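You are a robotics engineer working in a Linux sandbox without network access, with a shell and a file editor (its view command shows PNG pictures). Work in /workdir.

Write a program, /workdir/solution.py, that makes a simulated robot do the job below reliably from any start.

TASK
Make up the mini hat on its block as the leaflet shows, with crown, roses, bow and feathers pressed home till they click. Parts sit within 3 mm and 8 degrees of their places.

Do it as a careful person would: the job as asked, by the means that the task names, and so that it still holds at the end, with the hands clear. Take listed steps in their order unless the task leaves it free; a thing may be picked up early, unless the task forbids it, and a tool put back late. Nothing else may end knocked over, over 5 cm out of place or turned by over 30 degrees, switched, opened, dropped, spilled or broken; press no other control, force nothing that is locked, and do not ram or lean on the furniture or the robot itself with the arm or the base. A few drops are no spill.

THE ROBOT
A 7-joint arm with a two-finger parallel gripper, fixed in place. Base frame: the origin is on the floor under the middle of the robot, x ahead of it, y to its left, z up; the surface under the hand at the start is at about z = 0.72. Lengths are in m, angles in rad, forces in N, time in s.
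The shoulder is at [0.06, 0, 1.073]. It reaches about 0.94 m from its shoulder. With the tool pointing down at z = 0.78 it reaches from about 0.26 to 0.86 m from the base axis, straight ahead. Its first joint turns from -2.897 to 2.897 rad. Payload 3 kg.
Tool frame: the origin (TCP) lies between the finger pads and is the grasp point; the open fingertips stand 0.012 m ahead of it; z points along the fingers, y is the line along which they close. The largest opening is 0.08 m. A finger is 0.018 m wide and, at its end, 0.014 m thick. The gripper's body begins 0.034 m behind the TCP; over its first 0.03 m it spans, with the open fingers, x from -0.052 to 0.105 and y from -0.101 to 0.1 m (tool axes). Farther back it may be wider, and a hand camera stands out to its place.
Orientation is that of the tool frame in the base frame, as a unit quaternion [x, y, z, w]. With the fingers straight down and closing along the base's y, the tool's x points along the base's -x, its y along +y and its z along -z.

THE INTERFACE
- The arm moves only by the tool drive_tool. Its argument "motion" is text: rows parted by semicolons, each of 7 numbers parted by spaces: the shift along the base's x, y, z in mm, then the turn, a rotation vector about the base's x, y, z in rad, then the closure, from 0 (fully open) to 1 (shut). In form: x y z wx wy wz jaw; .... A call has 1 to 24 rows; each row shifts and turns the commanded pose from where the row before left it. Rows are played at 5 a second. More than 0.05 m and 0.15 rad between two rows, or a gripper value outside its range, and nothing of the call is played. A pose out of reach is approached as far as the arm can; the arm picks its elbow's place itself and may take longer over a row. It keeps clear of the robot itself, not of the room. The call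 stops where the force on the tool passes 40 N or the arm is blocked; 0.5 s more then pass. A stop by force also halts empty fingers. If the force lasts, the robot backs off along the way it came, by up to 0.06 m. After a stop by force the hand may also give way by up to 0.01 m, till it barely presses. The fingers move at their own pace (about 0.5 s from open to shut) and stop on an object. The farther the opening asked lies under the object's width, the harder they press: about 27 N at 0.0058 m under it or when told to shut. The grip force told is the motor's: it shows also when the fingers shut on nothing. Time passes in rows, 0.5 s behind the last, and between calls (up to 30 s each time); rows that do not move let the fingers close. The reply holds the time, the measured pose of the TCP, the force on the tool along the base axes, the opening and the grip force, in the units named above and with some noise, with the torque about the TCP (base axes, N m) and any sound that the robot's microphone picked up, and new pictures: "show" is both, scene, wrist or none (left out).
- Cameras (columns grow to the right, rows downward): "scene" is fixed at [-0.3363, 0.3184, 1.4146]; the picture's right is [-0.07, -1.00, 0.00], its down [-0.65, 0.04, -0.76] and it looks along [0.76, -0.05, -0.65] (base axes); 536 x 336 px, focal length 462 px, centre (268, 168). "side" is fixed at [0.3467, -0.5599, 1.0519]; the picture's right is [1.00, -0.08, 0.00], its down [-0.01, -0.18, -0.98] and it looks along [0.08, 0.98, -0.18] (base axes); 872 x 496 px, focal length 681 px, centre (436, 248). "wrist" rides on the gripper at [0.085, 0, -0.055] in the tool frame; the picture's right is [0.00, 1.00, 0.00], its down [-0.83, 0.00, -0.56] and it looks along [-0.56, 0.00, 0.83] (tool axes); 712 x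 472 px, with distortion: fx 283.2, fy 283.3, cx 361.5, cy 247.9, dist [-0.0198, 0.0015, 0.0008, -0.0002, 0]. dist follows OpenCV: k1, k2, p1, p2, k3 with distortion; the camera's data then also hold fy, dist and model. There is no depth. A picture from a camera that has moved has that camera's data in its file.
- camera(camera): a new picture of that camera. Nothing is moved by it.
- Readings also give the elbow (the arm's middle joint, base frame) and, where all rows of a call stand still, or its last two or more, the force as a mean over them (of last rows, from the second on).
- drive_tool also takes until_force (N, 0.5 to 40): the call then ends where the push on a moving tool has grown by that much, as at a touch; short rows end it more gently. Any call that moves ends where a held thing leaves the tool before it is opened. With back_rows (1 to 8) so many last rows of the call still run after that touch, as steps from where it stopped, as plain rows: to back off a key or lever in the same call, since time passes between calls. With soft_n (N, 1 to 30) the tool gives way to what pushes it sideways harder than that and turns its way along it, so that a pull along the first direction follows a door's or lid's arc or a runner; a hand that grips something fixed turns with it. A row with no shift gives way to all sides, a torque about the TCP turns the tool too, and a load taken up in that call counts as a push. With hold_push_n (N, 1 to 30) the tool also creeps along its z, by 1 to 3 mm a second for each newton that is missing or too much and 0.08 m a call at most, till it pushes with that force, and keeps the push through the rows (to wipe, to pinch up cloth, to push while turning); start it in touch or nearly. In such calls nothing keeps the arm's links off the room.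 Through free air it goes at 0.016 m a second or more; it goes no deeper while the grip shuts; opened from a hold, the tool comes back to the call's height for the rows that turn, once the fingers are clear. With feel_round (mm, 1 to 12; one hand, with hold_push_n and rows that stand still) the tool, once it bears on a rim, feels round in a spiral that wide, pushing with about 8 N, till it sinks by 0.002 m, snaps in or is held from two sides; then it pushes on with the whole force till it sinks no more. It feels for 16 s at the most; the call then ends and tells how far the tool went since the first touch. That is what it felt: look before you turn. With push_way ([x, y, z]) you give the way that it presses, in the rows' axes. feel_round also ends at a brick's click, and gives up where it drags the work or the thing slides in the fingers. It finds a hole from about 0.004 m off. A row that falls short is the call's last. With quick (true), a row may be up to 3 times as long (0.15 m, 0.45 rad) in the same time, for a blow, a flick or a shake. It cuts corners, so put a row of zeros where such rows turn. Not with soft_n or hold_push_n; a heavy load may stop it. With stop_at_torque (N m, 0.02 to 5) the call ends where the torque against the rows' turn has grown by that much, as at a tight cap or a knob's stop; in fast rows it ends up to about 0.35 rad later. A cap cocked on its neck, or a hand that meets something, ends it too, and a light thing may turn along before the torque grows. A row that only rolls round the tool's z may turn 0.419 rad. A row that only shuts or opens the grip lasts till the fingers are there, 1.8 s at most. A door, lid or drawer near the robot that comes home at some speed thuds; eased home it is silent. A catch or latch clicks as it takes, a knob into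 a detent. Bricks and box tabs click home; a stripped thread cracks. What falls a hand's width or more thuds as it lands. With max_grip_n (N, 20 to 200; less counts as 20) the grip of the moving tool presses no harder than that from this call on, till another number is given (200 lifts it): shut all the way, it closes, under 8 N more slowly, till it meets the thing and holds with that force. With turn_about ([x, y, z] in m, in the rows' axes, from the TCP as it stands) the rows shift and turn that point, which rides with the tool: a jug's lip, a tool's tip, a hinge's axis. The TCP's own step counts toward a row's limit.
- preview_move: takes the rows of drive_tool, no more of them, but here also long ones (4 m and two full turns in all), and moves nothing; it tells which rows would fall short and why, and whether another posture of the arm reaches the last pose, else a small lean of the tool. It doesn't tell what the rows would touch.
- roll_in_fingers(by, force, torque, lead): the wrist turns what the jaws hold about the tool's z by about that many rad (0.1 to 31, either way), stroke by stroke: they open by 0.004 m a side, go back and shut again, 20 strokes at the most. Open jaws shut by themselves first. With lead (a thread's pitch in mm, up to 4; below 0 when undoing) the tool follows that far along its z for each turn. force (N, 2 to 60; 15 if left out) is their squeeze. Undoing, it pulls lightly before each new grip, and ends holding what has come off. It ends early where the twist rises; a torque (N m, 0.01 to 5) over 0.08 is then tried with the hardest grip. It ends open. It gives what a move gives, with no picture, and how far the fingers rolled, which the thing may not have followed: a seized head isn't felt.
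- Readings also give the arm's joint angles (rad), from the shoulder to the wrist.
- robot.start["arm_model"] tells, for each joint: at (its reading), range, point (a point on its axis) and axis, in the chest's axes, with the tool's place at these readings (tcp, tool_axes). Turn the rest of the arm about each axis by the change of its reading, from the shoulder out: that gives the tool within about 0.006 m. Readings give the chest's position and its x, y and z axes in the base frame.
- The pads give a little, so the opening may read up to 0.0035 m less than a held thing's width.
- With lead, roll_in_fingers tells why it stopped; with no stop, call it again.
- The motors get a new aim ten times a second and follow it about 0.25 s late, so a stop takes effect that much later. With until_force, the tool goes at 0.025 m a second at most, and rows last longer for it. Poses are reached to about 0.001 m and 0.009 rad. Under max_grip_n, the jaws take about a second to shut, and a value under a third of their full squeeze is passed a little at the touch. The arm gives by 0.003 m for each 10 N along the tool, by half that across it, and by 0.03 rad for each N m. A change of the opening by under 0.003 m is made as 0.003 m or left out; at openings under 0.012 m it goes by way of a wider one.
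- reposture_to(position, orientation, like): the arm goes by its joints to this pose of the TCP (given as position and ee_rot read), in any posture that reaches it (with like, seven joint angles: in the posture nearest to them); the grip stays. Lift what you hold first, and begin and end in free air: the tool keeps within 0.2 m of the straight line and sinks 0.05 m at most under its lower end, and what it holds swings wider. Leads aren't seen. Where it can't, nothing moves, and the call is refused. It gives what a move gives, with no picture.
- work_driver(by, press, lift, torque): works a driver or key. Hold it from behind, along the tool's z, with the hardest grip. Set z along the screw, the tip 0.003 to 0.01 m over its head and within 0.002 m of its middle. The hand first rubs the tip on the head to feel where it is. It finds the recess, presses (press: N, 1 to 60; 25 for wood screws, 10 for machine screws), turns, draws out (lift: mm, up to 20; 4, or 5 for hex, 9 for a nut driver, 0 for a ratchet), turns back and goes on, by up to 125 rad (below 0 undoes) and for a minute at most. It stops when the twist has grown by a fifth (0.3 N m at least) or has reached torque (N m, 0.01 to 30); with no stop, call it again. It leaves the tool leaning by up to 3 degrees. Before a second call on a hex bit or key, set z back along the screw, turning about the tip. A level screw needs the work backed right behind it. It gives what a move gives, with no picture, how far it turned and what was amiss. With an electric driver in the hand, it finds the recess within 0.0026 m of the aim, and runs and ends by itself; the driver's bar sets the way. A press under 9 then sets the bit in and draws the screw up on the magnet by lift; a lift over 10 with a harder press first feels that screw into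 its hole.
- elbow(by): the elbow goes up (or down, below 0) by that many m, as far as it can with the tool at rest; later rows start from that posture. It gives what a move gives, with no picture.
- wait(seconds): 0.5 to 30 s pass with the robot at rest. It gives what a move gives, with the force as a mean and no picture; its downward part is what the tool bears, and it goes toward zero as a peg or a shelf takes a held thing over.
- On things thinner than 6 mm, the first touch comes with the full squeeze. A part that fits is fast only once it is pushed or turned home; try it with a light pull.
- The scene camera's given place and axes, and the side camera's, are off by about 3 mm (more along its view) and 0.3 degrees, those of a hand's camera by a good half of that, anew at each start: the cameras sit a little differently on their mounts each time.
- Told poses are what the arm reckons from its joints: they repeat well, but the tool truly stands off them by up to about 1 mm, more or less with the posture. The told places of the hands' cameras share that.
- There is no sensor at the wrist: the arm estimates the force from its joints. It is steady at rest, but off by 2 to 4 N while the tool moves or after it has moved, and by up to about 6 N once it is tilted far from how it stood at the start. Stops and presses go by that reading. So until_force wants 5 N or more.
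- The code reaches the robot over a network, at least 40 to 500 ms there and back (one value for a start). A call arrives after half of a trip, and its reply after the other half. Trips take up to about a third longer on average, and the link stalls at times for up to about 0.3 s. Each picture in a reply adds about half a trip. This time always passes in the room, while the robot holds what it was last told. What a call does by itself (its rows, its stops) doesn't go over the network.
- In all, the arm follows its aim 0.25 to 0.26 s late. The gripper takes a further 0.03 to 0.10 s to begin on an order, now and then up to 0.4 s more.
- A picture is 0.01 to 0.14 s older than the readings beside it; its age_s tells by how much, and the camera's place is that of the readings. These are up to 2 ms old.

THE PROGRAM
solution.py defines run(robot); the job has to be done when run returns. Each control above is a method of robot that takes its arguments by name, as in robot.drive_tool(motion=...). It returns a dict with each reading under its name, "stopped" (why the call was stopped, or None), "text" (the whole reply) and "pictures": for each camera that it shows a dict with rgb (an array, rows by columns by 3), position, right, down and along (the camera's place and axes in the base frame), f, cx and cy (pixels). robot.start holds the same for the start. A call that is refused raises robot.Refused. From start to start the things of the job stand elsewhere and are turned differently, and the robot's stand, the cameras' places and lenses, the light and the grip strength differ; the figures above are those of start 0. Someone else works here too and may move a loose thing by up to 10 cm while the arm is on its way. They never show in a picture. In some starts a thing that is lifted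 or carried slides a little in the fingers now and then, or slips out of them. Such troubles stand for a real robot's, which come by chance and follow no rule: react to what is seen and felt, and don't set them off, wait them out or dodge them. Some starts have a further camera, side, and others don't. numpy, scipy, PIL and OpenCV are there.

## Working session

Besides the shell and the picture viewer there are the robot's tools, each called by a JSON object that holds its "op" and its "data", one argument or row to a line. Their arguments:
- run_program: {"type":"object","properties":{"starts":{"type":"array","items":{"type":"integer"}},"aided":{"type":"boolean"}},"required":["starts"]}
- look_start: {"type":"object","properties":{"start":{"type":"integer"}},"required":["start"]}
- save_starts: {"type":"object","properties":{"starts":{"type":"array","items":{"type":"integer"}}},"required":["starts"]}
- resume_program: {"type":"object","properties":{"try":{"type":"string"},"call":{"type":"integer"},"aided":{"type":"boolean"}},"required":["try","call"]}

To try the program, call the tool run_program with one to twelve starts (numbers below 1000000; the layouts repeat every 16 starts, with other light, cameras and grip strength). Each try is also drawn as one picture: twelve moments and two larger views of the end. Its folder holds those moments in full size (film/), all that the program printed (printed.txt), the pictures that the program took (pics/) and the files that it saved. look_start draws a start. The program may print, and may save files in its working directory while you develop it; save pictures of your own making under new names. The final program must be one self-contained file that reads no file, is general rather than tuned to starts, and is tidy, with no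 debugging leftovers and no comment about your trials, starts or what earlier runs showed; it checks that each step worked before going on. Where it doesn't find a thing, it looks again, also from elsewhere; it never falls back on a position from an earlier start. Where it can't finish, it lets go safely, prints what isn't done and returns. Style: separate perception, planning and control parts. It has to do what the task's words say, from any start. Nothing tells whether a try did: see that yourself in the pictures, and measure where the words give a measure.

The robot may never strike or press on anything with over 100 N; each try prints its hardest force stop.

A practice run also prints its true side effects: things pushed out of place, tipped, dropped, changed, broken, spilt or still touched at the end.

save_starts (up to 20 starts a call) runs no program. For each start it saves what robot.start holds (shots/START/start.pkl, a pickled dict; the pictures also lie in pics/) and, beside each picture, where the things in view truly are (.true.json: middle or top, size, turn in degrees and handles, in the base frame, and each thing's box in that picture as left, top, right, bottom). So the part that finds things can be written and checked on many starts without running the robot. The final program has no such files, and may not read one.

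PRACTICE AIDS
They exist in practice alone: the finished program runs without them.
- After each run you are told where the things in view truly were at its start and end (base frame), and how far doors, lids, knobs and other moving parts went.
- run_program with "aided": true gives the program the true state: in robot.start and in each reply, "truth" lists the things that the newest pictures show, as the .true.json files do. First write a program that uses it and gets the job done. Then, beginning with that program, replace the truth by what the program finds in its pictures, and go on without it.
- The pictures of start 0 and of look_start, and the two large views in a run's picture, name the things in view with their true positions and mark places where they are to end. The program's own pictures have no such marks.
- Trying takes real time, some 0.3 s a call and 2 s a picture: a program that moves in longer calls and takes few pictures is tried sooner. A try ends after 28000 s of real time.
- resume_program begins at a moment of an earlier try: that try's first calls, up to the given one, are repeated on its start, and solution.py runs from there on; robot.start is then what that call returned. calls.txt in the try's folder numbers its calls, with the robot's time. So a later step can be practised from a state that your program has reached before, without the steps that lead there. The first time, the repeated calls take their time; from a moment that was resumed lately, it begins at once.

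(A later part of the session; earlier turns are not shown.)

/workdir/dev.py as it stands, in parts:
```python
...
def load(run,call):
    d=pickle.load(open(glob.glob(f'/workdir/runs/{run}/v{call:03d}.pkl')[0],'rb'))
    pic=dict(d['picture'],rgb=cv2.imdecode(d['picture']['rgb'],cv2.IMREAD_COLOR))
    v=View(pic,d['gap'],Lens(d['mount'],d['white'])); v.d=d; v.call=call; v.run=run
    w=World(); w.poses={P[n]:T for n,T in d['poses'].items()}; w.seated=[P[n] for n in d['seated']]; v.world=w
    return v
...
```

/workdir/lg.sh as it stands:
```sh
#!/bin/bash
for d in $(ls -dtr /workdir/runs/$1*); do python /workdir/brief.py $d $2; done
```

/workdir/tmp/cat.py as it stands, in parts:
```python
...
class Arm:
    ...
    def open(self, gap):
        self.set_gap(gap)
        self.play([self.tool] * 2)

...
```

```bash
cd /workdir && cat src/50_plan.py
```

```text
# ======================================================================================
# Planning
# ======================================================================================

HOVER = 0.05    # height over a grasp at which the hand stops to look
REACH = 0.718   # from the shoulder to the wrist
SURVEY_Z = 1.06


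def survey_stations(middle, start):
    """Tool poses on two arcs about the shoulder: out looking down, and back looking outward."""
    angles = bearing(middle) + np.linspace(-39, 39, 7) * DEG
    if bearing(start[:3, 3]) > bearing(middle):
        angles = angles[::-1]
    return [pose(SHOULDER * (1, 1, 0) + heading(angle) * radius + UP * SURVEY_Z,
                 tool_axes(angle, heading(angle - np.pi / 2) * lean * DEG))
            for radius, lean, arc in ((0.45, 0, angles), (0.52, 28, angles[::-1])) for angle in arc]


def next_probe(tool, misses):
    """The level shift of the tool that is likeliest to bring a tip over its hole, after those that missed."""
    ahead = unit(tool[:3, 0] * (1, 1, 0))
    along, across = np.meshgrid(*[np.arange(-24, 25) * 0.25] * 2)
    shifts = (along[..., None] * ahead + across[..., None] * np.cross(UP, ahead)) * MM
    chance = (1 + (along / 2.2) ** 2 + (across / 1.5) ** 2) ** -3     # the camera judges worst along its view
    for miss in misses:
        chance *= 1 - 0.9 * np.exp(-(np.linalg.norm((shifts - miss)[..., :2], axis=-1) / (1.3 * MM)) ** 4)
    return shifts.reshape(-1, 3)[np.argmax(cv2.GaussianBlur(chance, (0, 0), 3))]


def seat_of(part):
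    """The thing that a part goes on, and the part's pose there."""
    if part is BRIM:
        return BLOCK, pose(UP * 28 * MM)
    if part is PIN:
        return CROWN, pose(UP * 56 * MM)
    if part in TRIMMINGS:
        return BRIM, pose(np.array([*SOCKETS[part.name], 14.3]) * MM)
    return BRIM, pose(UP * (3.5 if part is CROWN else 4) * MM)


def seat_goals(part, world):
    """The poses in which a part may be let go at its seat, each with a cost."""
    base, seat = seat_of(part)
    seat = shifted(world.poses[base] @ seat, UP * part.drop)
    if part is BRIM:
        # The hand comes in from the roses' side with the pin, which is easiest half sideways to the arm.
        facing = bearing(seat[:3, 3]) - np.pi / 2
        return [(upright(seat[:3, 3], facing + turned * DEG), abs(abs(turned) - 45) / 60) for turned in range(-75, 76, 15)]
    spins = np.arange(0, 2 * np.pi - 1e-6, part.period or 15 * DEG)
    return [(seat @ upright((0, 0, 0), spin), 0.7 * (part in ROSES and spin > 0)) for spin in spins]


def strain(tools):
    """How awkward each tool pose is for the arm; inf where it is beyond reach."""
    along = tools[..., :3, 2]
    wrist = tools[..., :3, 3] - 0.207 * along - SHOULDER
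    wrist = wrist - 0.088 * unit(wrist - np.sum(wrist * along, -1, keepdims=True) * along)
    stretch, outward = np.linalg.norm(wrist, axis=-1), np.arctan2(wrist[..., 1], wrist[..., 0])
    slope = (np.arccos(np.clip((stretch ** 2 + 0.0476) / (0.786 * stretch), -1, 1))
             - np.arcsin(wrist[..., 2] / stretch) + 12 * DEG)
    bend = np.arctan2(-along[..., 2], along[..., 0] * np.cos(outward) + along[..., 1] * np.sin(outward)) - slope
    yaw = np.arctan2(-tools[..., 1, 0] - tools[..., 0, 1], tools[..., 1, 1] - tools[..., 0, 0])
    roll = np.abs(wrap(yaw - outward - 0.75))
    tilt = np.arccos(np.clip(-along[..., 2], -1, 1))
    cost = (2 * np.exp((np.minimum(stretch, REACH) - REACH) / 0.015) + 0.5 * (roll / 2.6) ** 6
            + (np.minimum(bend + 5 * DEG, 0) / (25 * DEG)) ** 2 + tilt / (30 * DEG))
    return np.where((stretch < REACH) & (stretch > 0.22) & (roll < 2.6) & (tilt < 55 * DEG), cost, np.inf)


def hand_boxes(gap):
    return np.vstack([finger_boxes(gap), BODY_BOXES])


def bounds(points):
    return np.array([[points.min(0), points.max(0)]])


def box_distances(boxes, points):
    """Distance of each point from each box."""
    outside = np.maximum(np.maximum(boxes[:, None, 0] - points, points - boxes[:, None, 1]), 0)
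    return np.sqrt(np.einsum('ijk,ijk->ij', outside, outside))


def heights_over_table(boxes, tools):
    """Height of each box's lowest corner, for each tool pose."""
    upward = tools[..., None, 2, :3]
    return tools[..., None, 2, 3] + np.minimum(boxes[:, 0] * upward, boxes[:, 1] * upward).sum(-1) - TABLE_Z


def tightness(clearances):
    """Cost of the clearances of the hand's boxes; the body wants more room than the fingers."""
    room = np.array([1.5] * 4 + [5] * len(BODY_BOXES)) * MM
    cost = np.sum(0.8 * np.exp(-np.maximum(clearances, 0) / room), -1)
    return np.where(np.all(clearances > 0.45 * room, -1), cost, np.inf)


class Space:
    """The room that the hand has while it handles one part."""

    def __init__(self, world, part=None, banned=()):
        self.world, self.banned, self.costs = world, banned, {}
        tall = thinned(world.clutter[world.clutter[:, 2] > TABLE_Z + 0.23], 0.02)
        walls = [tall + UP * rise for rise in np.arange(0.04, 0.4, 0.04)]
        known = world.skins(part)
        self.points = np.vstack([known, world.clutter, *walls])
        self.margins = np.where(np.arange(len(self.points)) < len(known), 0, 3 * MM)

    def clearances(self, tool, boxes):
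        """Distance from each box to the nearest obstacle other than the table, up to 3 cm."""
        lowest = heights_over_table(boxes, tool).min() + TABLE_Z
        local = apply(inverse(tool), self.points)
        near = ((self.points[:, 2] > lowest - 0.03) & np.all(local > boxes[:, 0].min(0) - 0.03, 1)
                & np.all(local < boxes[:, 1].max(0) + 0.03, 1))
        return (box_distances(boxes, local[near]) - self.margins[near]).min(1, initial=0.03)

    def cost(self, tool, gap):
        """Cost of coming straight down to a pose."""
        if any(near(tool, banned, 0.02, 12 * DEG) for banned in self.banned):
            return np.inf
        key = ((tool.round(4) + 0.0).tobytes(), gap)
        if key not in self.costs:
            boxes = hand_boxes(gap)
            clearances = self.clearances(tool, boxes)
            if np.isfinite(tightness(clearances)):
                clearances = np.minimum(clearances, self.clearances(shifted(tool, UP * 0.03), boxes))
            self.costs[key] = float(tightness(clearances))
        return self.costs[key]

    def route(self, start, end, boxes):
        """Corners of the lowest clear way from start to end: up, across and down."""
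        def clearance(corners):
            tools = np.array([corners[0], *glide(*corners, 0.025, 0.2)])
            if np.isinf(strain(tools[[0, -1]])).any() and corners[0][2, 3] > lowest:
                return -1.0
            return min(min(self.clearances(tool, boxes).min(), heights_over_table(boxes, tool).min()) for tool in tools)

        lowest, tried = max(start[2, 3], end[2, 3]), []
        for height in lowest + np.arange(0, 0.25, 0.02):
            corners = [shifted(tool, UP * (height - tool[2, 3])) for tool in (start, end)]
            tried.append((clearance(corners), corners))
            if tried[-1][0] > 0.02:
                break
        room, corners = max(tried, key=lambda entry: entry[0])
        if room < 2 * MM:
            raise Trouble('no clear way for the hand')
        return corners

    def viewpoints(self, target):
        """Tool poses from which the camera sees a point, one for each side that it can come from."""
        outward = bearing(target)
        farthest = max(np.linalg.norm((target - SHOULDER)[:2]), 0.6)
        for side in (0, 70, -70, 180, 35, -35, 125):
            for lean, ahead, distance in ((0, 0.07, 0.17), (0, 0, 0.19), (25, 0.03, 0.2), (25, 0.03, 0.28), (35, 0, 0.36)):
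                axes = tool_axes(outward + side * DEG, heading(outward - np.pi / 2) * lean * DEG)
                tool = pose(target + axes @ (ahead, 0, -distance), axes)
                if (np.isfinite(strain(tool)) and np.linalg.norm((tool[:3, 3] - SHOULDER)[:2]) <= farthest + MM
                        and tool[2, 3] > TABLE_Z + 0.16 and self.clearances(tool, hand_boxes(0.08)).min() > 0.02):
                    yield tool
                    break

    def free_spots(self, radius):
        """Places on the table with room round them, the best first."""
        table = np.array(self.world.on_table)[:, :2]
        grid = np.stack(np.meshgrid(*(np.arange(low, high, 0.01) for low, high in zip(table.min(0), table.max(0)))), -1)
        sides = ConvexHull(table).equations
        grid = grid[np.all(grid @ sides[:, :2].T + sides[:, 2] < 0, -1)]
        room = cKDTree(self.points[:, :2]).query(grid)[0]
        worth = np.minimum(room, 0.12) - 0.15 * np.abs(np.linalg.norm(grid - SHOULDER[:2], axis=1) - 0.54)
        spots = []
        for index in np.argsort(-worth):
            if room[index] > radius and len(spots) < 3 and all(np.linalg.norm(grid[index] - spot) > 0.06 for spot in spots):
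                spots.append(grid[index])
        return spots


@dataclass
class Transfer:
    """A way to take a part up and to bring it to a goal."""
    handle: Handle
    grip: np.ndarray    # the tool in the part's frame
    goal: np.ndarray
    cost: float


def open_gap(handle):
    return min(handle.width + 14 * MM, 0.08)


def release_gap(handle):
    return max(handle.width + 6 * MM, 14 * MM)


def grips_of(handle):
    """Tool poses in the part's frame that close on a handle, and their costs."""
    pitches = [0] + [sign * pitch for pitch in (6, 12, 18, 25, 31, 37, 45, 57, 70, 76, 82, 90, 135, 155, 168, 180) for sign in (1, -1)]
    spin, pitch, aside, deep = (values.ravel() for values in np.meshgrid(
        np.arange(0, 360, handle.step), pitches, (0, -4.5, 4.5), (0, 2, 4, 6, 8)))
    grips = np.tile(np.eye(4), (len(spin), 1, 1))
    square = FINGERS_DOWN @ turn((0, -82 * DEG * (handle.skew != 0), 0)) @ turn(UP * handle.skew * DEG)
    grips[:, :3, :3] = turn(np.outer(spin, UP * DEG)) @ square @ turn(np.outer(-pitch, (0, DEG, 0)))
    grips[:, :3, 3] = handle.middle - np.einsum('ijk,ik->ij', grips[:, :3, :3], np.c_[aside, 0 * aside, deep] * MM)
    return grips, handle.cost + 0.05 * deep + 0.08 * np.abs(aside)


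def open_cost(tools, gap):
    """Cost of tool poses over the bare table."""
    return strain(tools) + tightness(heights_over_table(hand_boxes(gap), tools))


def best_goal(space, handle, grip, goals):
    """The cheapest of the goals for a part held with that grip, with its cost."""
    gap, best = release_gap(handle), (None, np.inf)
    tools = np.array([goal @ grip for goal, _ in goals])
    costs = np.array([cost for _, cost in goals]) + open_cost(tools, gap)
    for index in np.argsort(costs):
        if costs[index] < best[1]:
            best = min(best, (goals[index][0], costs[index] + space.cost(tools[index], gap)), key=lambda entry: entry[1])
    return best


def best_transfer(part, start, goals, space, seating):
    """The cheapest way to bring a part from start to one of the goals; None if there is none."""
    best = Transfer(None, None, None, np.inf)
    for handle in part.handles:
        grips, costs = grips_of(handle)
        costs = costs + open_cost(start @ grips, open_gap(handle))
        # To seat a part, the camera has to see the end that goes in first.
        usable = np.isfinite(costs) & ((grips[:, 2, 0] < 0.5) & (handle.skew == 0) | (not seating))
        grips, costs = grips[usable], costs[usable]
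        least = costs + np.min([cost + open_cost(goal @ grips, release_gap(handle)) for goal, cost in goals], axis=0)
        for index in np.argsort(least):
            grip, bound = grips[index], least[index] + 0.1
            if bound >= best.cost:
                break
            extra = tightness(box_distances(hand_boxes(open_gap(handle)), apply(inverse(grip), part.skin)).min(1))
            if bound + extra < best.cost:
                extra += space.cost(start @ grip, open_gap(handle))
            if bound + extra < best.cost:
                goal, cost = best_goal(space, handle, grip, goals)
                best = min(best, Transfer(handle, grip, goal, costs[index] + extra + cost), key=lambda way: way.cost)
    return best if np.isfinite(best.cost) else None


def with_hat_made(world):
    """The world as it will be when only the pin is left."""
    later = copy.copy(world)
    later.poses = dict(world.poses)
    for part in (BRIM, CROWN, BAND, *TRIMMINGS):
        if part not in world.seated:
            goals = seat_goals(part, later)
            transfer = part is BRIM and part in world.poses and best_transfer(part, world.poses[part], goals, Space(later, part), True)
            later.poses[part] = transfer.goal if transfer else min(goals, key=lambda goal: goal[1])[0]
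    return later


def pin_gets_shut_in(world):
    """Whether the pin is much easier to take now than it will be beside the finished hat."""
    if PIN not in world.poses or BLOCK not in world.poses:
        return False
    start = world.poses[PIN]
    now, later = (best_transfer(PIN, start, [(start, 0)], Space(state, PIN), False) for state in (world, with_hat_made(world)))
    return bool(now) and (not later or later.cost > now.cost + 1)


def staging_goals(part, world, banned):
    """Poses on the table from which a part can be brought straight to its seat, with the cost of that."""
    later = with_hat_made(world) if part is PIN else world
    space, seats, goals = Space(later, part, banned), seat_goals(part, later), []
    for spot in Space(world, part).free_spots(part.radius + 0.02):
        for lean in part.rests:
            yaws = yaws_of(part, lean, 30 * DEG)
            for yaw in yaws:
                start = resting(part, lean, yaw, spot)
                onward = best_transfer(part, start, seats, space, True)
                spins = np.arange(0, 360, 15 if len(yaws) == 1 else 360) * DEG
                goals += [(start @ upright((0, 0, 0), spin), onward.cost) for spin in spins if onward]
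    return goals
```

```bash
cd /workdir && cat src/60_control.py src/70_job.py src/z_trace.py
```

```text
# ======================================================================================
# Control
# ======================================================================================

class Arm:
    """Moves the hand. Each call starts from the measured pose, so that errors don't add up."""

    def __init__(self, robot):
        self.robot, self.reply = robot, robot.start
        self.lens = calibrate(robot.start['pictures']['wrist'], self.gap)
        self.jaw = 0.0
        self.least_gap = 0.0    # under this gap the fingers have lost what they held
        self.clicked = False

    @property
    def tool(self):
        return pose(self.reply['position'], Rotation.from_quat(self.reply['ee_rot']).as_matrix())

    @property
    def gap(self):
        return self.reply['finger_gap']

    def motion(self, tools):
        rows = [(*(new - old)[:3, 3] / MM, *rotvec(new[:3, :3] @ old[:3, :3].T), self.jaw)
                for old, new in zip([self.tool, *tools], tools[:24])]
        return '; '.join(' '.join(f'{value:.5f}' for value in row) for row in rows)

    def play(self, tools, **options):
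        """Drives through the poses; True if the call was stopped."""
        self.reply = self.robot.drive_tool(motion=self.motion(tools), **options)
        self.clicked |= 'snap' in str(self.reply.get('heard'))
        if self.gap < self.least_gap:
            self.least_gap = 0.0
            raise Dropped('it slipped out of the fingers')
        return bool(self.reply['stopped'])

    def reaches(self, corners):
        tools = [tool for leg in zip([self.tool, *corners], corners) for tool in glide(*leg, 0.3, 0.7)]
        try:
            return 'would fall short' not in self.robot.preview_move(motion=self.motion(tools))
        except self.robot.Refused:
            return False

    def move(self, goal, step=0.04):
        """Goes straight to a pose through free air."""
        for _ in range(4):
            if self.play(glide(self.tool, goal, step)):
                raise Trouble('the hand was stopped on its way')
            if near(self.tool, goal, 2 * MM, 1.5 * DEG):
                return
        raise Trouble('a pose is out of reach')

    def lower(self, goal, force, step=2 * MM):
        """Goes over a pose and slowly down to it; True if it met that force on the way."""
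        for _ in range(int((self.tool - goal)[2, 3] / (20 * step)) + 1):
            over = shifted(goal, UP * max((self.tool - goal)[2, 3] - step, 0))
            if self.play(glide(self.tool, over, 4 * MM) + glide(over, goal, step), until_force=force):
                return True
        return False

    def work_in(self):
        """Circles under a light push till the held part slips into its place."""
        self.play([self.tool] * 3, hold_push_n=15, feel_round=4, push_way=[0, 0, -1])

    def set_gap(self, gap):
        """Takes effect with the next move."""
        self.jaw, self.least_gap = float(np.clip(1 - gap / 0.08, 0, 1)), 0.0

    def open(self, gap):
        self.set_gap(gap)
        self.play([self.tool] * 2)

    def close(self, width):
        """Shuts the fingers; True if they hold something of that width."""
        self.open(0.0)
        self.least_gap = 0.5 * self.gap
        return abs(self.gap - width) < 1.5 * MM + 0.15 * width

    def view(self):
        self.play([self.tool], show='wrist')
        return View(self.reply['pictures']['wrist'], self.gap, self.lens)


# ======================================================================================
# The job
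# ======================================================================================

ORDER = [BRIM, CROWN, BAND, *ROSES, BOW, *FEATHERS, PIN]


class Job:
    def __init__(self, robot):
        self.arm, self.world = Arm(robot), World()
        scene = robot.start['pictures']['scene']
        self.middle = scene['position'] + scene['along'] * (TABLE_Z - scene['position'][2]) / scene['along'][2]
        self.held = None        # the part in the fingers
        self.handle = None
        self.in_hand = None     # its pose in the tool frame
        self.origin = None      # where it was taken from
        self.banned = []        # tool poses that didn't work

    def work(self):
        self.survey()
        if pin_gets_shut_in(self.world):
            self.attempt(self.stage, PIN)
        for part in ORDER:
            self.attempt(self.mount, part)
        self.withdraw()

    def attempt(self, step, part):
        """Repeats a step, from wherever the part has got to, till it has worked."""
        for _ in range(7):
            try:
                return step(part)
            except Trouble as trouble:
                print(f'{part.name}: {trouble}')
                self.let_go(lost=isinstance(trouble, Dropped))
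        raise Trouble(f'gave up on the {part.name}')

    # ---- Moving about ----

    def space(self, part=None):
        return Space(self.world, part or self.held, self.banned)

    def travel(self, goal, gap=None):
        """Goes up, across and down; on the way across the fingers go to the gap."""
        boxes = [hand_boxes(self.arm.gap), hand_boxes(gap or self.arm.gap)]
        if self.held:
            boxes += [bounds(apply(self.in_hand, piece.corners)) for piece in self.held.pieces]
        up, over = self.space().route(self.arm.tool, goal, np.vstack(boxes))
        if not near(self.arm.tool, up, 2 * MM, np.inf):
            self.arm.move(up, 0.03)
        if gap:
            self.arm.set_gap(gap)
        self.arm.move(over, 0.03 if self.held else 0.045)
        if not near(over, goal, MM, np.inf):
            self.arm.move(goal, 0.02)

    def rise(self, height):
        self.arm.move(shifted(self.arm.tool, UP * height), 0.015)

    def withdraw(self):
        self.rise(max(0.0, min(0.1, SURVEY_Z - self.arm.tool[2, 3])))

    # ---- Looking ----

    def survey(self):
        """Looks the table over from two arcs, and from round the rack and whatever is still missing."""
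        self.arm.move(shifted(self.arm.tool, UP * max(0.0, SURVEY_Z - self.arm.tool[2, 3])))
        views = []
        for tool in survey_stations(self.middle, self.arm.tool):
            if self.arm.reaches([tool]):
                self.arm.move(tool, 0.045)
                views.append(self.arm.view())
        self.world.map_table(views, self.middle)
        if RACK in self.world.poses:
            views += self.look_round(apply(self.world.poses[RACK], RACK.middle), 4)
        self.world.add_small_parts(views, self.middle)

    def look_round(self, target, count):
        views = []
        for tool in self.space().viewpoints(target):
            if len(views) < count and self.arm.reaches([tool]):
                self.travel(tool)
                views.append(self.arm.view())
        return views

    def find(self, part):
        """Looks for a part that isn't where it was thought to be, from more and more places."""
        world = self.world
        places = [apply(world.poses[other], other.middle) for other in (part, RACK, BLOCK) if other in world.poses]
        for place in places:
            if world.find_again(part, self.look_round(place, 3), place):
                return
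        self.survey()
        if part not in world.poses:
            raise Trouble('it is nowhere to be seen')

    # ---- Handling ----

    def plan(self, part, goals, seating):
        """The best transfer that the arm can follow; None if there is none."""
        for _ in range(12):
            transfer = best_transfer(part, self.world.poses[part], goals, self.space(part), seating)
            if transfer is None:
                return None
            grasp, release = self.world.poses[part] @ transfer.grip, transfer.goal @ transfer.grip
            way = [shifted(tool, UP * rise) for tool in (grasp, release) for rise in (0.1, 0, 0.1)]
            if self.arm.reaches(way):
                return transfer
            self.banned.append(release if self.arm.reaches(way[:3]) else grasp)
        return None

    def take(self, part, transfer):
        """Picks a part up; False if a close look shows that it lies elsewhere than was planned for."""
        arm, world, handle = self.arm, self.world, transfer.handle
        planned = world.poses[part]
        self.travel(shifted(planned @ transfer.grip, UP * HOVER), open_gap(handle))
        if not world.confirm(part, arm.view()):
            self.find(part)
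            return False
        grasp = world.poses[part] @ transfer.grip
        if not near(planned, world.poses[part], 8 * MM, 12 * DEG) or np.isinf(self.space(part).cost(grasp, open_gap(handle))):
            return False
        arm.move(shifted(grasp, UP * (HOVER - 0.01)))
        if arm.lower(grasp, 7, 4 * MM) and not near(arm.tool, grasp, 2 * MM, np.inf):
            self.rise(HOVER)
            raise Trouble('the fingers met something on the way down')
        self.held, self.handle, self.origin = part, handle, world.poses[part]
        self.in_hand = inverse(arm.tool) @ self.origin
        self.in_hand[1, 3] -= apply(self.in_hand, handle.middle)[1]
        if not arm.close(handle.width):
            raise Trouble('the fingers missed it')
        self.rise(0.03)
        self.check_hold(arm.view())
        return True

    def check_hold(self, view):
        self.in_hand = held_pose(self.held, self.in_hand, self.handle, view)
        self.world.poses[self.held] = view.tool @ self.in_hand

    def release(self):
        self.world.poses[self.held] = self.arm.tool @ self.in_hand
        self.held = None
        self.arm.open(max(release_gap(self.handle), self.arm.gap + 4 * MM))
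        self.rise(HOVER)

    def set_down(self, goal):
        tool = goal @ inverse(self.in_hand)
        if not near(self.arm.tool, tool, 3 * MM, 5 * DEG):
            self.travel(shifted(tool, UP * 0.025))
            self.arm.lower(tool, 6, 3 * MM)
        self.release()

    def let_go(self, lost):
        """Frees the hand after a trouble: what it still holds goes back to where it came from."""
        if self.held and lost:
            self.world.poses[self.held] = self.arm.tool @ self.in_hand
            part, self.held = self.held, None
            self.arm.open(0.03)
            self.find(part)
        elif self.held:
            self.set_down(self.origin)

    def stage(self, part):
        """Lays a part down where it can be taken up the right way for its seat."""
        for _ in range(4):
            if part not in self.world.poses:
                self.find(part)
            transfer = self.plan(part, staging_goals(part, self.world, self.banned), False)
            if transfer is None:
                raise Trouble('the hand has no way to take it')
            if self.take(part, transfer):
                self.set_down(transfer.goal)
                if not self.world.confirm(part, self.arm.view()):
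                    self.find(part)
                return
        raise Trouble('it keeps turning up elsewhere')

    def mount(self, part):
        for _ in range(6):
            for thing in (seat_of(part)[0], part):
                if thing not in self.world.poses:
                    self.find(thing)
            transfer = self.plan(part, seat_goals(part, self.world), True)
            if transfer is None:
                self.stage(part)
            elif self.take(part, transfer):
                seat = self.line_up(part)
                self.insert(part, seat @ inverse(self.in_hand))
                self.release()
                if not self.world.confirm_seated(part, seat, self.arm.view()):
                    raise Trouble('it does not sit in its place')
                return
        raise Trouble('it keeps turning up elsewhere')

    def line_up(self, part):
        """Brings the held part over its seat and sights both; gives the pose that the part is to reach."""
        base = seat_of(part)[0]
        for _ in range(4):
            goal, _ = best_goal(self.space(), self.handle, inverse(self.in_hand), seat_goals(part, self.world))
            if goal is None:
                raise Trouble('it cannot reach its seat as it is held')
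            seat, tool = inverse(self.world.poses[base]) @ goal, goal @ inverse(self.in_hand)
            peek = -38 * MM * unit(tool[:3, 0] * (1, 1, 0)) * (part is BRIM)
            self.travel(shifted(tool, UP * (part.lead + 0.016) + peek))
            view = self.arm.view()
            self.check_hold(view)
            if not self.world.confirm(base, view):
                self.set_down(self.origin)
                self.find(base)
                raise Trouble('the hat has been moved')
            goal = self.world.poses[base] @ seat
            if near(goal @ inverse(self.in_hand), tool, 4 * MM, 5 * DEG):
                return goal
        raise Trouble('it keeps sliding in the fingers')

    def insert(self, part, home):
        """Lowers the held part into or onto its seat, and presses it till it clicks if it is to."""
        arm = self.arm
        arm.clicked = False
        if part is PIN or part in TRIMMINGS:
            home = shifted(home, self.find_hole(shifted(home, UP * (part.lead - part.drop))))
        else:
            arm.move(shifted(home, UP * (part.lead + 6 * MM)))
        if not arm.clicked:
            arm.lower(shifted(home, -UP * MM), 7, 3 * MM)
        if arm.tool[2, 3] > home[2, 3] + 2.5 * MM and part is not PIN and not arm.clicked:
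            arm.work_in()
        for force in (8, 15, 22, 30):
            if part.clicks and not arm.clicked:
                arm.lower(shifted(arm.tool, -UP * (4 + 0.4 * force) * MM), force)
        if part.clicks and not arm.clicked:
            raise Trouble('it did not click')

    def find_hole(self, mouth):
        """Probes about a tool pose that should have the tip at a hole's mouth; gives the shift at which it has."""
        arm, misses = self.arm, []
        for _ in range(20):
            tool = shifted(mouth, next_probe(mouth, misses))
            arm.lower(shifted(tool, UP * ((arm.tool - tool)[2, 3] - (4 if misses else 10) * MM)), 5, 4 * MM)
            arm.lower(shifted(tool, -UP * 6.5 * MM), 5, 1.5 * MM)
            shift = (arm.tool - mouth)[:3, 3]
            if arm.clicked or shift[2] < -4 * MM:
                return shift * (1, 1, 0)
            misses.append(shift)
            self.rise(8 * MM)
        raise Trouble('its tip did not find the hole')


def run(robot):
    job = Job(robot)
    try:
        job.work()
        print('The hat is made up.')
    except (Trouble, robot.Refused) as trouble:
        print(f'Stopped: {trouble}. Not done:', ', '.join(part.name for part in ORDER if part not in job.world.seated))


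# ---- development trace ----
import pickle as _pk, time as _tm, json as _js
_log = open('log.txt', 'w')
def _say(*a): print(*a, file=_log, flush=True)
def _p(T): return '[%.1f %.1f %.1f y%.1f t%.1f]' % (*T[:3, 3] * 1000, yaw_of(T) / DEG, tilt_of(T) / DEG)
def _t(T):
    y, l = tool_angles(T); return '[%.1f %.1f %.1f y%.0f l%.0f]' % (*T[:3, 3] * 1000, (y - bearing(T[:3, 3])) / DEG, np.linalg.norm(l) / DEG)
_state = dict(calls=0, views=0, job=None, depth=0)
class _Robot:
    def __init__(s, r): s._r = r; s.start = r.start; s.Refused = r.Refused
    def __getattr__(s, name):
        f = getattr(s._r, name)
        def call(**k):
            _state['calls'] += 1
            try: r = f(**k)
            except s.Refused as e: _say('   REFUSED', name, str(e)[:200]); raise
            if name == 'preview_move':
                if 'would fall short' in r: _say('   #%d preview short: %s' % (_state['calls'], str(r['would fall short'])[:140]))
                return r
            ex = {a: b for a, b in r.items() if not a.startswith(('joints allow', 'stopped in', 'mean')) and a not in ('t', 'position', 'ee_rot', 'ft_force', 'ft_torque', 'finger_gap', 'finger_force', 'joint angles', 'elbow', 'chest position', 'chest axes', 'stopped', 'text', 'pictures', 'truth')}
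            st = r.get('stopped') or ''
            _say('   #%d %.0fs' % (_state['calls'], r['t']), _t(pose(r['position'], Rotation.from_quat(r['ee_rot']).as_matrix())), 'F', r['ft_force'], 'g%.1f' % (r['finger_gap'] * 1000),
                 {a: b for a, b in k.items() if a != 'motion'} or '', 'UF' if 'as much as was asked' in st else 'STOP ' + st[:150] if st else '', str(ex)[:250] if ex else '')
            if r.get('pictures'): _state['truth'] = r.get('truth')
            return r
        return call
_NAMES = dict(block='hat block', rack='trimmings block', brim='brim', crown='crown', band='band', pin='hatpin', bow='bow')
def _truth(part, T):
    key = _NAMES.get(part.name, part.name.split()[-1]); c = apply(T, part.middle)
    L = [t for t in _state.get('truth') or [] if key in t['name']]
    if not L: return ''
    t = min(L, key=lambda t: np.linalg.norm(t['centre'] - c)); e = (c - t['centre']) * 1000
    return 'err(%.1f %.1f %.1f) true y%.0f t%.0f' % (*e, t['yaw'], t['tilt'])
def _wrap(cls, name, show=None):
    f = getattr(cls, name)
    def g(s, *a, **k):
        if not show: _say('>', name, *[x.name for x in a if isinstance(x, Part)])
        t0 = _tm.process_time(); r = f(s, *a, **k)
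        if show: _say(' ', name, show(s, r, *a, **k), '(%.1fs)' % (_tm.process_time() - t0))
        return r
    setattr(cls, name, g)
for _n in ('survey', 'find', 'take', 'release', 'set_down', 'let_go', 'stage', 'mount', 'line_up', 'insert', 'withdraw'): _wrap(Job, _n)
_wrap(Job, 'plan', lambda s, r, part, goals, seating: r and '%s cost %.1f h%s grip %s at %s to %s' % (part.name, r.cost, (r.handle.middle * 1000).round(), (apply(inverse(r.grip), r.handle.middle) * 1000).round(), _t(s.world.poses[part] @ r.grip), _t(r.goal @ r.grip)))
_wrap(World, 'search', lambda s, r, part, *a: '%s %s m%.2f' % (part.name, _p(r.pose), r.merit()))
_fit, _fits = fit, []
def fit(*a, **k):
    r = _fit(*a, **k); _fits[:] = _fits[-1:] + [r]; return r
def _m(f): return 'm%.2f(s%.2f c%.2f n%d)' % (f.merit(), f.support, f.colour, f.seen)
_wrap(World, 'confirm', lambda s, r, part, *a: '%s %s %s %s %s' % (part.name, r, _p(_fits[-1].pose), _m(_fits[-1]), _truth(part, _fits[-1].pose)))
_wrap(World, 'confirm_seated', lambda s, r, part, goal, *a: '%s %s %s off %s %s %s' % (part.name, r, _p(_fits[-1].pose), ((_fits[-1].pose - goal)[:3, 3] * 1000).round(1), _m(_fits[-1]), _truth(part, _fits[-1].pose)))
_held_pose = held_pose
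def held_pose(part, in_hand, handle, view):
    r = _held_pose(part, in_hand, handle, view)
    _say('  held', part.name, *['%s d%s r%s;' % (_m(f), (apply(inverse(view.tool) @ f.pose, handle.middle) - apply(in_hand, handle.middle)).round(4) * 1000, (rotvec((inverse(view.tool) @ f.pose)[:3, :3] @ in_hand[:3, :3].T) / DEG).round(1)) for f in _fits], _truth(part, view.tool @ r))
    return r
_view = Arm.view
def _logged_view(s):
    v = _view(s); j = _state['job']; _state['views'] += 1
    d = dict(picture=s.reply['pictures']['wrist'], gap=s.gap, mount=s.lens.mount, white=s.lens.white, call=_state['calls'], truth=_state.get('truth'),
             poses={p.name: T for p, T in j.world.poses.items()}, seated=[p.name for p in j.world.seated], held=j.held and j.held.name, in_hand=j.in_hand,
             handle=j.held and [h is j.handle for h in j.held.handles].index(True))
    d['picture'] = dict(d['picture'], rgb=cv2.imencode('.png', d['picture']['rgb'])[1])
    _pk.dump(d, open('v%03d.pkl' % _state['calls'], 'wb'))
    return v
Arm.view = _logged_view
_init = Job.__init__
def _logged_init(s, robot): _init(s, robot); _state['job'] = s
Job.__init__ = _logged_init
_run = run
def run(robot):
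    import builtins, traceback
    globals()['print'] = lambda *a, **k: builtins.print(*a, **k) if k else (builtins.print(*a), _say('!!', *a))
    try: _run(_Robot(robot))
    except Exception: _say(traceback.format_exc()); raise
    finally:
        j = _state['job']; _pk.dump(dict(raised=j.world.raised, clutter=j.world.clutter, poses={p.name: T for p, T in j.world.poses.items()}), open('world.pkl', 'wb'))
        _say('END cpu %.0fs views %d calls %d' % (_tm.process_time(), _state['views'], _state['calls']))
```

```bash
cd /workdir && cat dev.py brief.py par.sh tmp/p3.py; cat src/t_post.py; nproc; free -g
```

```text
"""development helpers: loads the concatenated sources as a module"""
import glob,json,pickle,sys,time,types,os
import numpy as np, cv2
np.set_printoptions(precision=2,suppress=True,linewidth=170)
_src=''.join(open(f).read() for f in sorted(glob.glob('/workdir/src/[0-9]*.py')))
open('/workdir/tmp/cat.py','w').write(_src)
exec(compile(_src,'/workdir/tmp/cat.py','exec'))
def sheet(ims,cols,name='/workdir/tmp/a.png'):
    H=max(i.shape[0] for i in ims);W=max(i.shape[1] for i in ims)
    ims=[np.pad(i,((0,H-i.shape[0]),(0,W-i.shape[1]),(0,0))) for i in ims]
    while len(ims)%cols: ims.append(np.zeros_like(ims[0]))
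    cv2.imwrite(name,np.vstack([np.hstack(ims[r:r+cols]) for r in range(0,len(ims),cols)]))
def raw_truth(s):
    th={}
    for f in glob.glob(f'/workdir/shots/{s}/pics/*.true.json'):
        for t in json.load(open(f))['things']: th[(t['name'],tuple(t['centre']))]=t
    return list(th.values())
def true_poses(s):
    T=raw_truth(s%16); out={}
    for t in T:
        c=np.array(t['centre']); y=t['yaw']*DEG; n=t['name']
        for k,nm in (('block','hat block'),('brim','straw hat brim'),('crown','straw hat crown'),('band','hat band')):
            if n==nm: out[k]=upright([c[0],c[1],.72],y)
        if n=='pearl hatpin':
            a=heading(y+np.pi/2); out['pin']=pose([*(c-a*.0175)[:2],.7275],turn(UP*(y-np.pi/2))@turn([0,82*DEG,0]))
        if n=='hat bow':
            F=upright([c[0],c[1],.764],y); F=F@pose([-.03,.03,0]); out['rack']=shifted(F,-UP*.044)
            for k,(x,yy) in {'red rose':(30,-90),'yellow rose':(-30,-90),'pink rose':(-30,-30),'bow':(30,-30),'left feather':(-30,90),'right feather':(30,90)}.items(): out[k]=F@pose([x*MM,yy*MM,0])
    return out
def survey_data(s):
    return pickle.load(open(glob.glob(f'/workdir/runs/01[56]_start{s}/survey.pkl')[0],'rb'))
def gam(rgb,g=.65): return (255*(rgb[...,::-1]/255)**g).astype(np.uint8)
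def overlay(view,uv,k=3,box=None,pad=15,cols=None):
    x0,y0,x1,y1=box if box else (max(0,int(uv[:,0].min()-pad)),max(0,int(uv[:,1].min()-pad)),int(uv[:,0].max()+pad),int(uv[:,1].max()+pad))
    im=cv2.resize(gam(view.rgb[y0:y1,x0:x1]),None,fx=k,fy=k,interpolation=cv2.INTER_CUBIC)
    for i,p in enumerate(uv): cv2.circle(im,tuple(np.round(((p-[x0,y0])+.5)*k-.5).astype(int)),1,(0,255,0) if cols is None else cols[i],-1)
    return im
P={p.name:p for p in [BLOCK,RACK,BRIM,CROWN,BAND,PIN,*TRIMMINGS]}
def load(run,call):
    d=pickle.load(open(glob.glob(f'/workdir/runs/{run}/v{call:03d}.pkl')[0],'rb'))
    pic=dict(d['picture'],rgb=cv2.imdecode(d['picture']['rgb'],cv2.IMREAD_COLOR))
    v=View(pic,d['gap'],Lens(d['mount'],d['white'])); v.d=d; v.call=call; v.run=run
    w=World(); w.poses={P[n]:T for n,T in d['poses'].items()}; w.seated=[P[n] for n in d['seated']]; v.world=w
    return v
def calls(run): return sorted(int(os.path.basename(f)[1:-4]) for f in glob.glob(f'/workdir/runs/{run}/v*.pkl'))
def crop(v,part,T,size=330,others=(),dots=True,pad=12,g=.65):
    uv=v.project(apply(T,part.corners)); c=(uv.min(0)+uv.max(0))/2; h=np.ptp(uv,axis=0).max()/2+pad; k=size/(2*h)
    M=np.array([[k,0,-(c[0]-h)*k],[0,k,-(c[1]-h)*k]]); im=cv2.warpAffine(gam(v.rgb,g),M,(size,size),flags=cv2.INTER_CUBIC)
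    if dots:
        for p in v.project(outline(part,T,v,others)[0]): cv2.circle(im,tuple(map(int,np.round(M@[*p,1]))),1,(0,255,0),-1)
    cv2.putText(im,'%s %d'%(v.run[-3:],v.call),(2,12),0,.4,(0,0,255)); return im
import sys,re
d=sys.argv[1]; L=open(d+'/log.txt').read().split('\n'); out=[]; part='survey'; probes={}; weak=[]
for l in L:
    if l.startswith('> mount') or l.startswith('> stage'): part=l[8:]
    if l.startswith(('!!','Traceback','END','> find','> stage')) or 'Error' in l or 'REFUSED' in l or 'preview short' in l or 'out of reach,' in l or ('STOP' in l and 'it sank' not in l) or ("'heard'" in l and 'snap' not in l): out.append(re.sub(r"F \[.*?\] ",'',l.strip())[:190])
    if "'until_force': 5} UF" in l: probes[part]=probes.get(part,0)+1
    if 'feel_round' in l: probes[part+'*']=probes.get(part+'*',0)+1
    m=re.match(r'  (search|confirm|confirm_seated) (.*?) (True|False|\[).*m(\d\.\d\d)',l)
    if m and float(m[4])<.45: weak.append('%s %s %s'%(m[1][:1]+m[1][8:9],m[2],m[4]))
t=[l for l in L if l.startswith('   #') and 'preview' not in l]
print('==',d.split('/')[-1],t[-1].split()[1] if t else '',probes,'weak:',', '.join(weak)); 
for l in out[:int(sys.argv[2]) if len(sys.argv)>2 else 14]: print('  ',l)
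if len(out)>14: print('   ...',len(out),out[-2:])
#!/bin/bash
# runs a script over all 16 layouts on two cores
export OMP_NUM_THREADS=1 OPENBLAS_NUM_THREADS=1
python $1 0,1,2,3,4,5,6,7 > tmp/o1.txt 2>&1 & sleep 1; python $1 8,9,10,11,12,13,14,15 > tmp/o2.txt 2>&1; wait; cat tmp/o1.txt tmp/o2.txt
import sys; sys.path.insert(0,'.')
from dev import *
P={p.name:p for p in [BLOCK,RACK,BRIM,CROWN,BAND,PIN,*TRIMMINGS]}
def desc(T): y,l=tool_angles(T); return 'r%.2f y%d t%d'%(np.linalg.norm((T[:3,3]-SHOULDER)[:2]),(y-bearing(T[:3,3]))/DEG,np.linalg.norm(l)/DEG)
for s in map(int,sys.argv[1].split(',')):
    TP=true_poses(s); w=World(); w.raised=np.load(f'tmp/r{s}.npy'); w.poses={P[n]:T for n,T in TP.items()}; w.map_clutter()
    w.on_table=[p for k in (BLOCK,BRIM,CROWN,BAND,PIN,RACK) for p in apply(w.poses[k],k.corners)]
    line='%2d'%s; t0=time.time(); extra=''
    for part in (BRIM,CROWN,BAND,*TRIMMINGS,PIN):
        sp=Space(w,PIN); st=w.poses[PIN]; pl=best_transfer(PIN,st,[(st,0)],sp,False); line+=' %4.1f'%pl.cost+('s' if pl.handle.skew else ' ') if pl else '  --  '
        sp=Space(w,part); seats=seat_goals(part,w); st=w.poses[part]
        pl=best_transfer(part,st,seats,sp,True)
        if pl is None: extra+=' NO '+part.name
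        elif pl.cost>2.3: extra+=' [%s c%.1f %s > %s %s]'%(part.name,pl.cost,desc(st@pl.grip),desc(pl.goal@pl.grip),pl.handle.middle*1000 if part is not PIN else '')
        w.poses[part]=pl.goal if pl else seats[0][0]
    print(line,extra,'%.0fs'%(time.time()-t0),flush=True)
def run(robot):
    d=Dev(robot)
    def T(b,r,y,z=.92): return pose(SHOULDER*(1,1,0)+heading(b*DEG)*r+UP*z,tool_axes((b+y)*DEG))
    def show(tag,r):
        t0=d.last['t']; d.last=r; d.aim=d.tool; d.say('SHOW',tag,'dt %.1f'%(r['t']-t0),r['position'],r['joint angles'],r['elbow'],{k:v for k,v in r.items() if k not in('t','position','ee_rot','ft_force','ft_torque','finger_gap','finger_force','joint angles','elbow','chest position','chest axes','text','pictures','truth')})
    def loop(n):
        for k in range(n):
            d.go(T(20,.6,125)); d.go(T(45,.42,-50)); d.go(T(45,.42,-50,.86)); d.go(T(45,.42,-50)); d.say('SHOW loop',d.last['joint angles'],d.last['elbow'])
    loop(3); show('elbow',robot.elbow(by=.1)); show('elbow',robot.elbow(by=.1))
    d.go(T(20,.6,125));  show('at',d.last); show('elbow',robot.elbow(by=.1))
    loop(3)
    q=list(d.last['joint angles']); b=bearing(d.tool[:3,3]); q[0]=b;q[2]=q[4]=0;q[6]=b-tool_angles(d.tool)[0]
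    show('repost %s'%np.round(q,2),robot.reposture_to(position=d.last['position'],orientation=d.last['ee_rot'],like=q))
    loop(1)
2
               total        used        free      shared  buff/cache   available
Mem:               3           0           3           0           0           3
Swap:              0           0           0
```

View /workdir/start0/pics/000_scene.png

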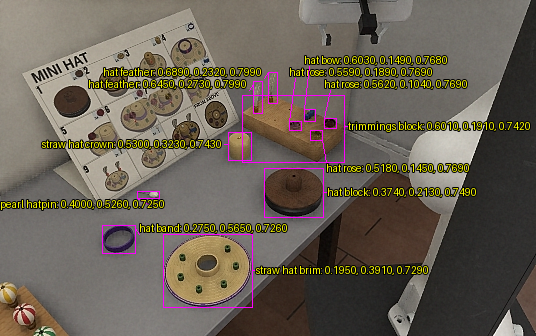

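```bash
cd /workdir && ls runs; ./lg.sh 021_start2 | tail -120
```

```text
002_start6
003_start6
004_start6
005_start6
006_start6
007_start0
007_start12
007_start14
007_start9
009_start6
010_start6
011_start6
012_start6
013_start6
014_start6
015_start0
015_start1
015_start2
015_start3
015_start4
015_start5
015_start6
015_start7
016_start10
016_start11
016_start12
016_start13
016_start14
016_start15
016_start8
016_start9
017_start6
018_start0
019_start0
020_start6
021_start0
021_start1
021_start2
021_start3
022_start1
023_start1
== 021_start2 1399s {'yellow rose': 2, 'right feather': 9} weak: s left feather 0.40, s right feather 0.37, s pin 0.33, c right feather 0.30, s right feather 0.35, s right feather 0.35, s right feather 0.44, s right feather 0.41, c right feather 0.42, c right feather 0.08, s right feather 0.07, s right feather 0.26, s right feather 0.03, s right feather 0.15, s right feather 0.15, s right feather 0.25, s right feather 0.05, s right feather 0.16, s right feather 0.16, s right feather 0.26, s right feather 0.04, s right feather 0.13, s right feather 0.13, s pin 0.41, s right feather 0.25, s right feather 0.06, s right feather 0.15, s right feather 0.15, s pin 0.44, s right feather 0.24, s right feather 0.04, s right feather 0.12, s right feather 0.12
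   > find right feather
   !! right feather: it is nowhere to be seen
   > find right feather
   !! right feather: it did not click
   > find right feather
   !! right feather: it is nowhere to be seen
   > find right feather
   #549 preview short: row 4 (row 4: joint 1 at its end (1 is at the shoulder); short by 0.032 m and 0.541 rad; another posture of the arm reaches the last pose)
   !! right feather: it is nowhere to be seen
   > find right feather
   #628 preview short: row 4 (row 4: joint 1 at its end (1 is at the shoulder); short by 0.035 m and 0.611 rad; another posture of the arm reaches the last pose)
   !! right feather: it is nowhere to be seen
   > find right feather
   #706 preview short: row 4 (row 4: joint 1 at its end (1 is at the shoulder); short by 0.033 m and 0.593 rad; another posture of the arm reaches the last pose)
   ... 20 ['!! Stopped: gave up on the right feather. Not done: right feather, pin', 'END cpu 239s views 229 calls 846']
```

```bash
cd /workdir && grep SHOW runs/023_start1/log.txt | cut -c1-260; cat runs/023_start1/printed.txt | cut -c1-260 | tail -20; python - <<'E'
import pickle
d=pickle.load(open('shots/0/start.pkl','rb'))
import json
print(d['arm_model'])
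E
```

```text
SHOW loop [0.843, -0.112, -0.061, 2.648, -0.009, 0.607, 0.878] [0.0948, 0.0311, 1.396]
SHOW loop [0.871, -0.112, -0.089, 2.648, -0.023, 0.607, 0.885] [0.095, 0.031, 1.3962]
SHOW loop [0.962, -0.115, -0.183, 2.648, -0.035, 0.606, 0.897] [0.0982, 0.0281, 1.3961]
SHOW elbow dt 1.0 [0.3585, 0.2979, 0.921] [0.962, -0.113, -0.183, 2.646, -0.033, 0.606, 0.895] [0.0982, 0.0281, 1.3961] {'stopped': None, 'out of reach, approached as far as the arm can': 'row 1'}
SHOW elbow dt 0.9 [0.3585, 0.2979, 0.921] [0.962, -0.113, -0.183, 2.646, -0.033, 0.606, 0.895] [0.0982, 0.0281, 1.3961] {'stopped': None, 'out of reach, approached as far as the arm can': 'row 1'}
SHOW at dt 0.0 [0.6241, 0.2058, 0.9194] [0.555, 0.353, -0.213, 2.021, 0.106, 0.775, -2.257] [0.2259, 0.0821, 1.3421] {'stopped': None, "joints allow a turn about the tool's z of": [4.887, -1.571]}
SHOW elbow dt 0.9 [0.6242, 0.2055, 0.9183] [0.555, 0.353, -0.215, 2.025, 0.106, 0.77, -2.255] [0.2259, 0.0821, 1.3421] {'stopped': None, 'out of reach, approached as far as the arm can': 'row 1'}
SHOW loop [0.998, -0.115, -0.218, 2.649, -0.044, 0.606, 0.906] [0.099, 0.027, 1.396]
SHOW loop [1.04, -0.117, -0.262, 2.649, -0.061, 0.606, 0.916] [0.1, 0.0261, 1.396]
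SHOW loop [1.054, -0.12, -0.276, 2.651, -0.059, 0.604, 0.915] [0.1, 0.0251, 1.396]
SHOW repost [ 0.78 -0.12  0.    2.65  0.    0.6   0.87] dt 1.4 [0.3576, 0.2971, 0.9205] [0.819, -0.113, -0.035, 2.651, -0.007, 0.604, 0.878] [0.0942, 0.0319, 1.3961] {'stopped': None}
SHOW loop [0.719, -0.117, 0.07, 2.653, 0.005, 0.606, 0.867] [0.0899, 0.034, 1.3961]
{'at': [0.22096, -0.31643, 0.01623, 2.51799, 0.00593, 0.94003, 0.23265], 'range': [[-2.86234, 2.86234], [-1.72788, 1.72788], [-2.86234, 2.86234], [0.10472, 3.03687], [-2.86234, 2.86234], [-0.57596, 3.12414], [-3.64774, 2.07694]], 'point': [[0.06, 0.0, 0.0], [0.06, 0.0, 0.0], [-0.0359, -0.0215, 0.3003], [0.0403, -0.0031, 0.326], [0.3892, 0.0802, 0.1661], [0.3892, 0.0802, 0.1661], [0.4748, 0.1004, 0.0591]], 'axis': [[0.0, 0.0, 1.0], [-0.2191, 0.9757, 0.0], [-0.3036, -0.0682, 0.9504], [-0.2341, 0.9722, -0.0051], [0.7858, 0.1862, -0.5899], [-0.2307, 0.973, -0.0002], [-0.0001, -0.0002, -1.0]], 'slides': [False, False, False, False, False, False, False], 'tcp': [0.4748, 0.1004, -0.0409], 'tool_axes': [[-1.0, -0.0002, 0.0001], [-0.0002, 1.0, -0.0002], [-0.0001, -0.0002, -1.0]]}
```

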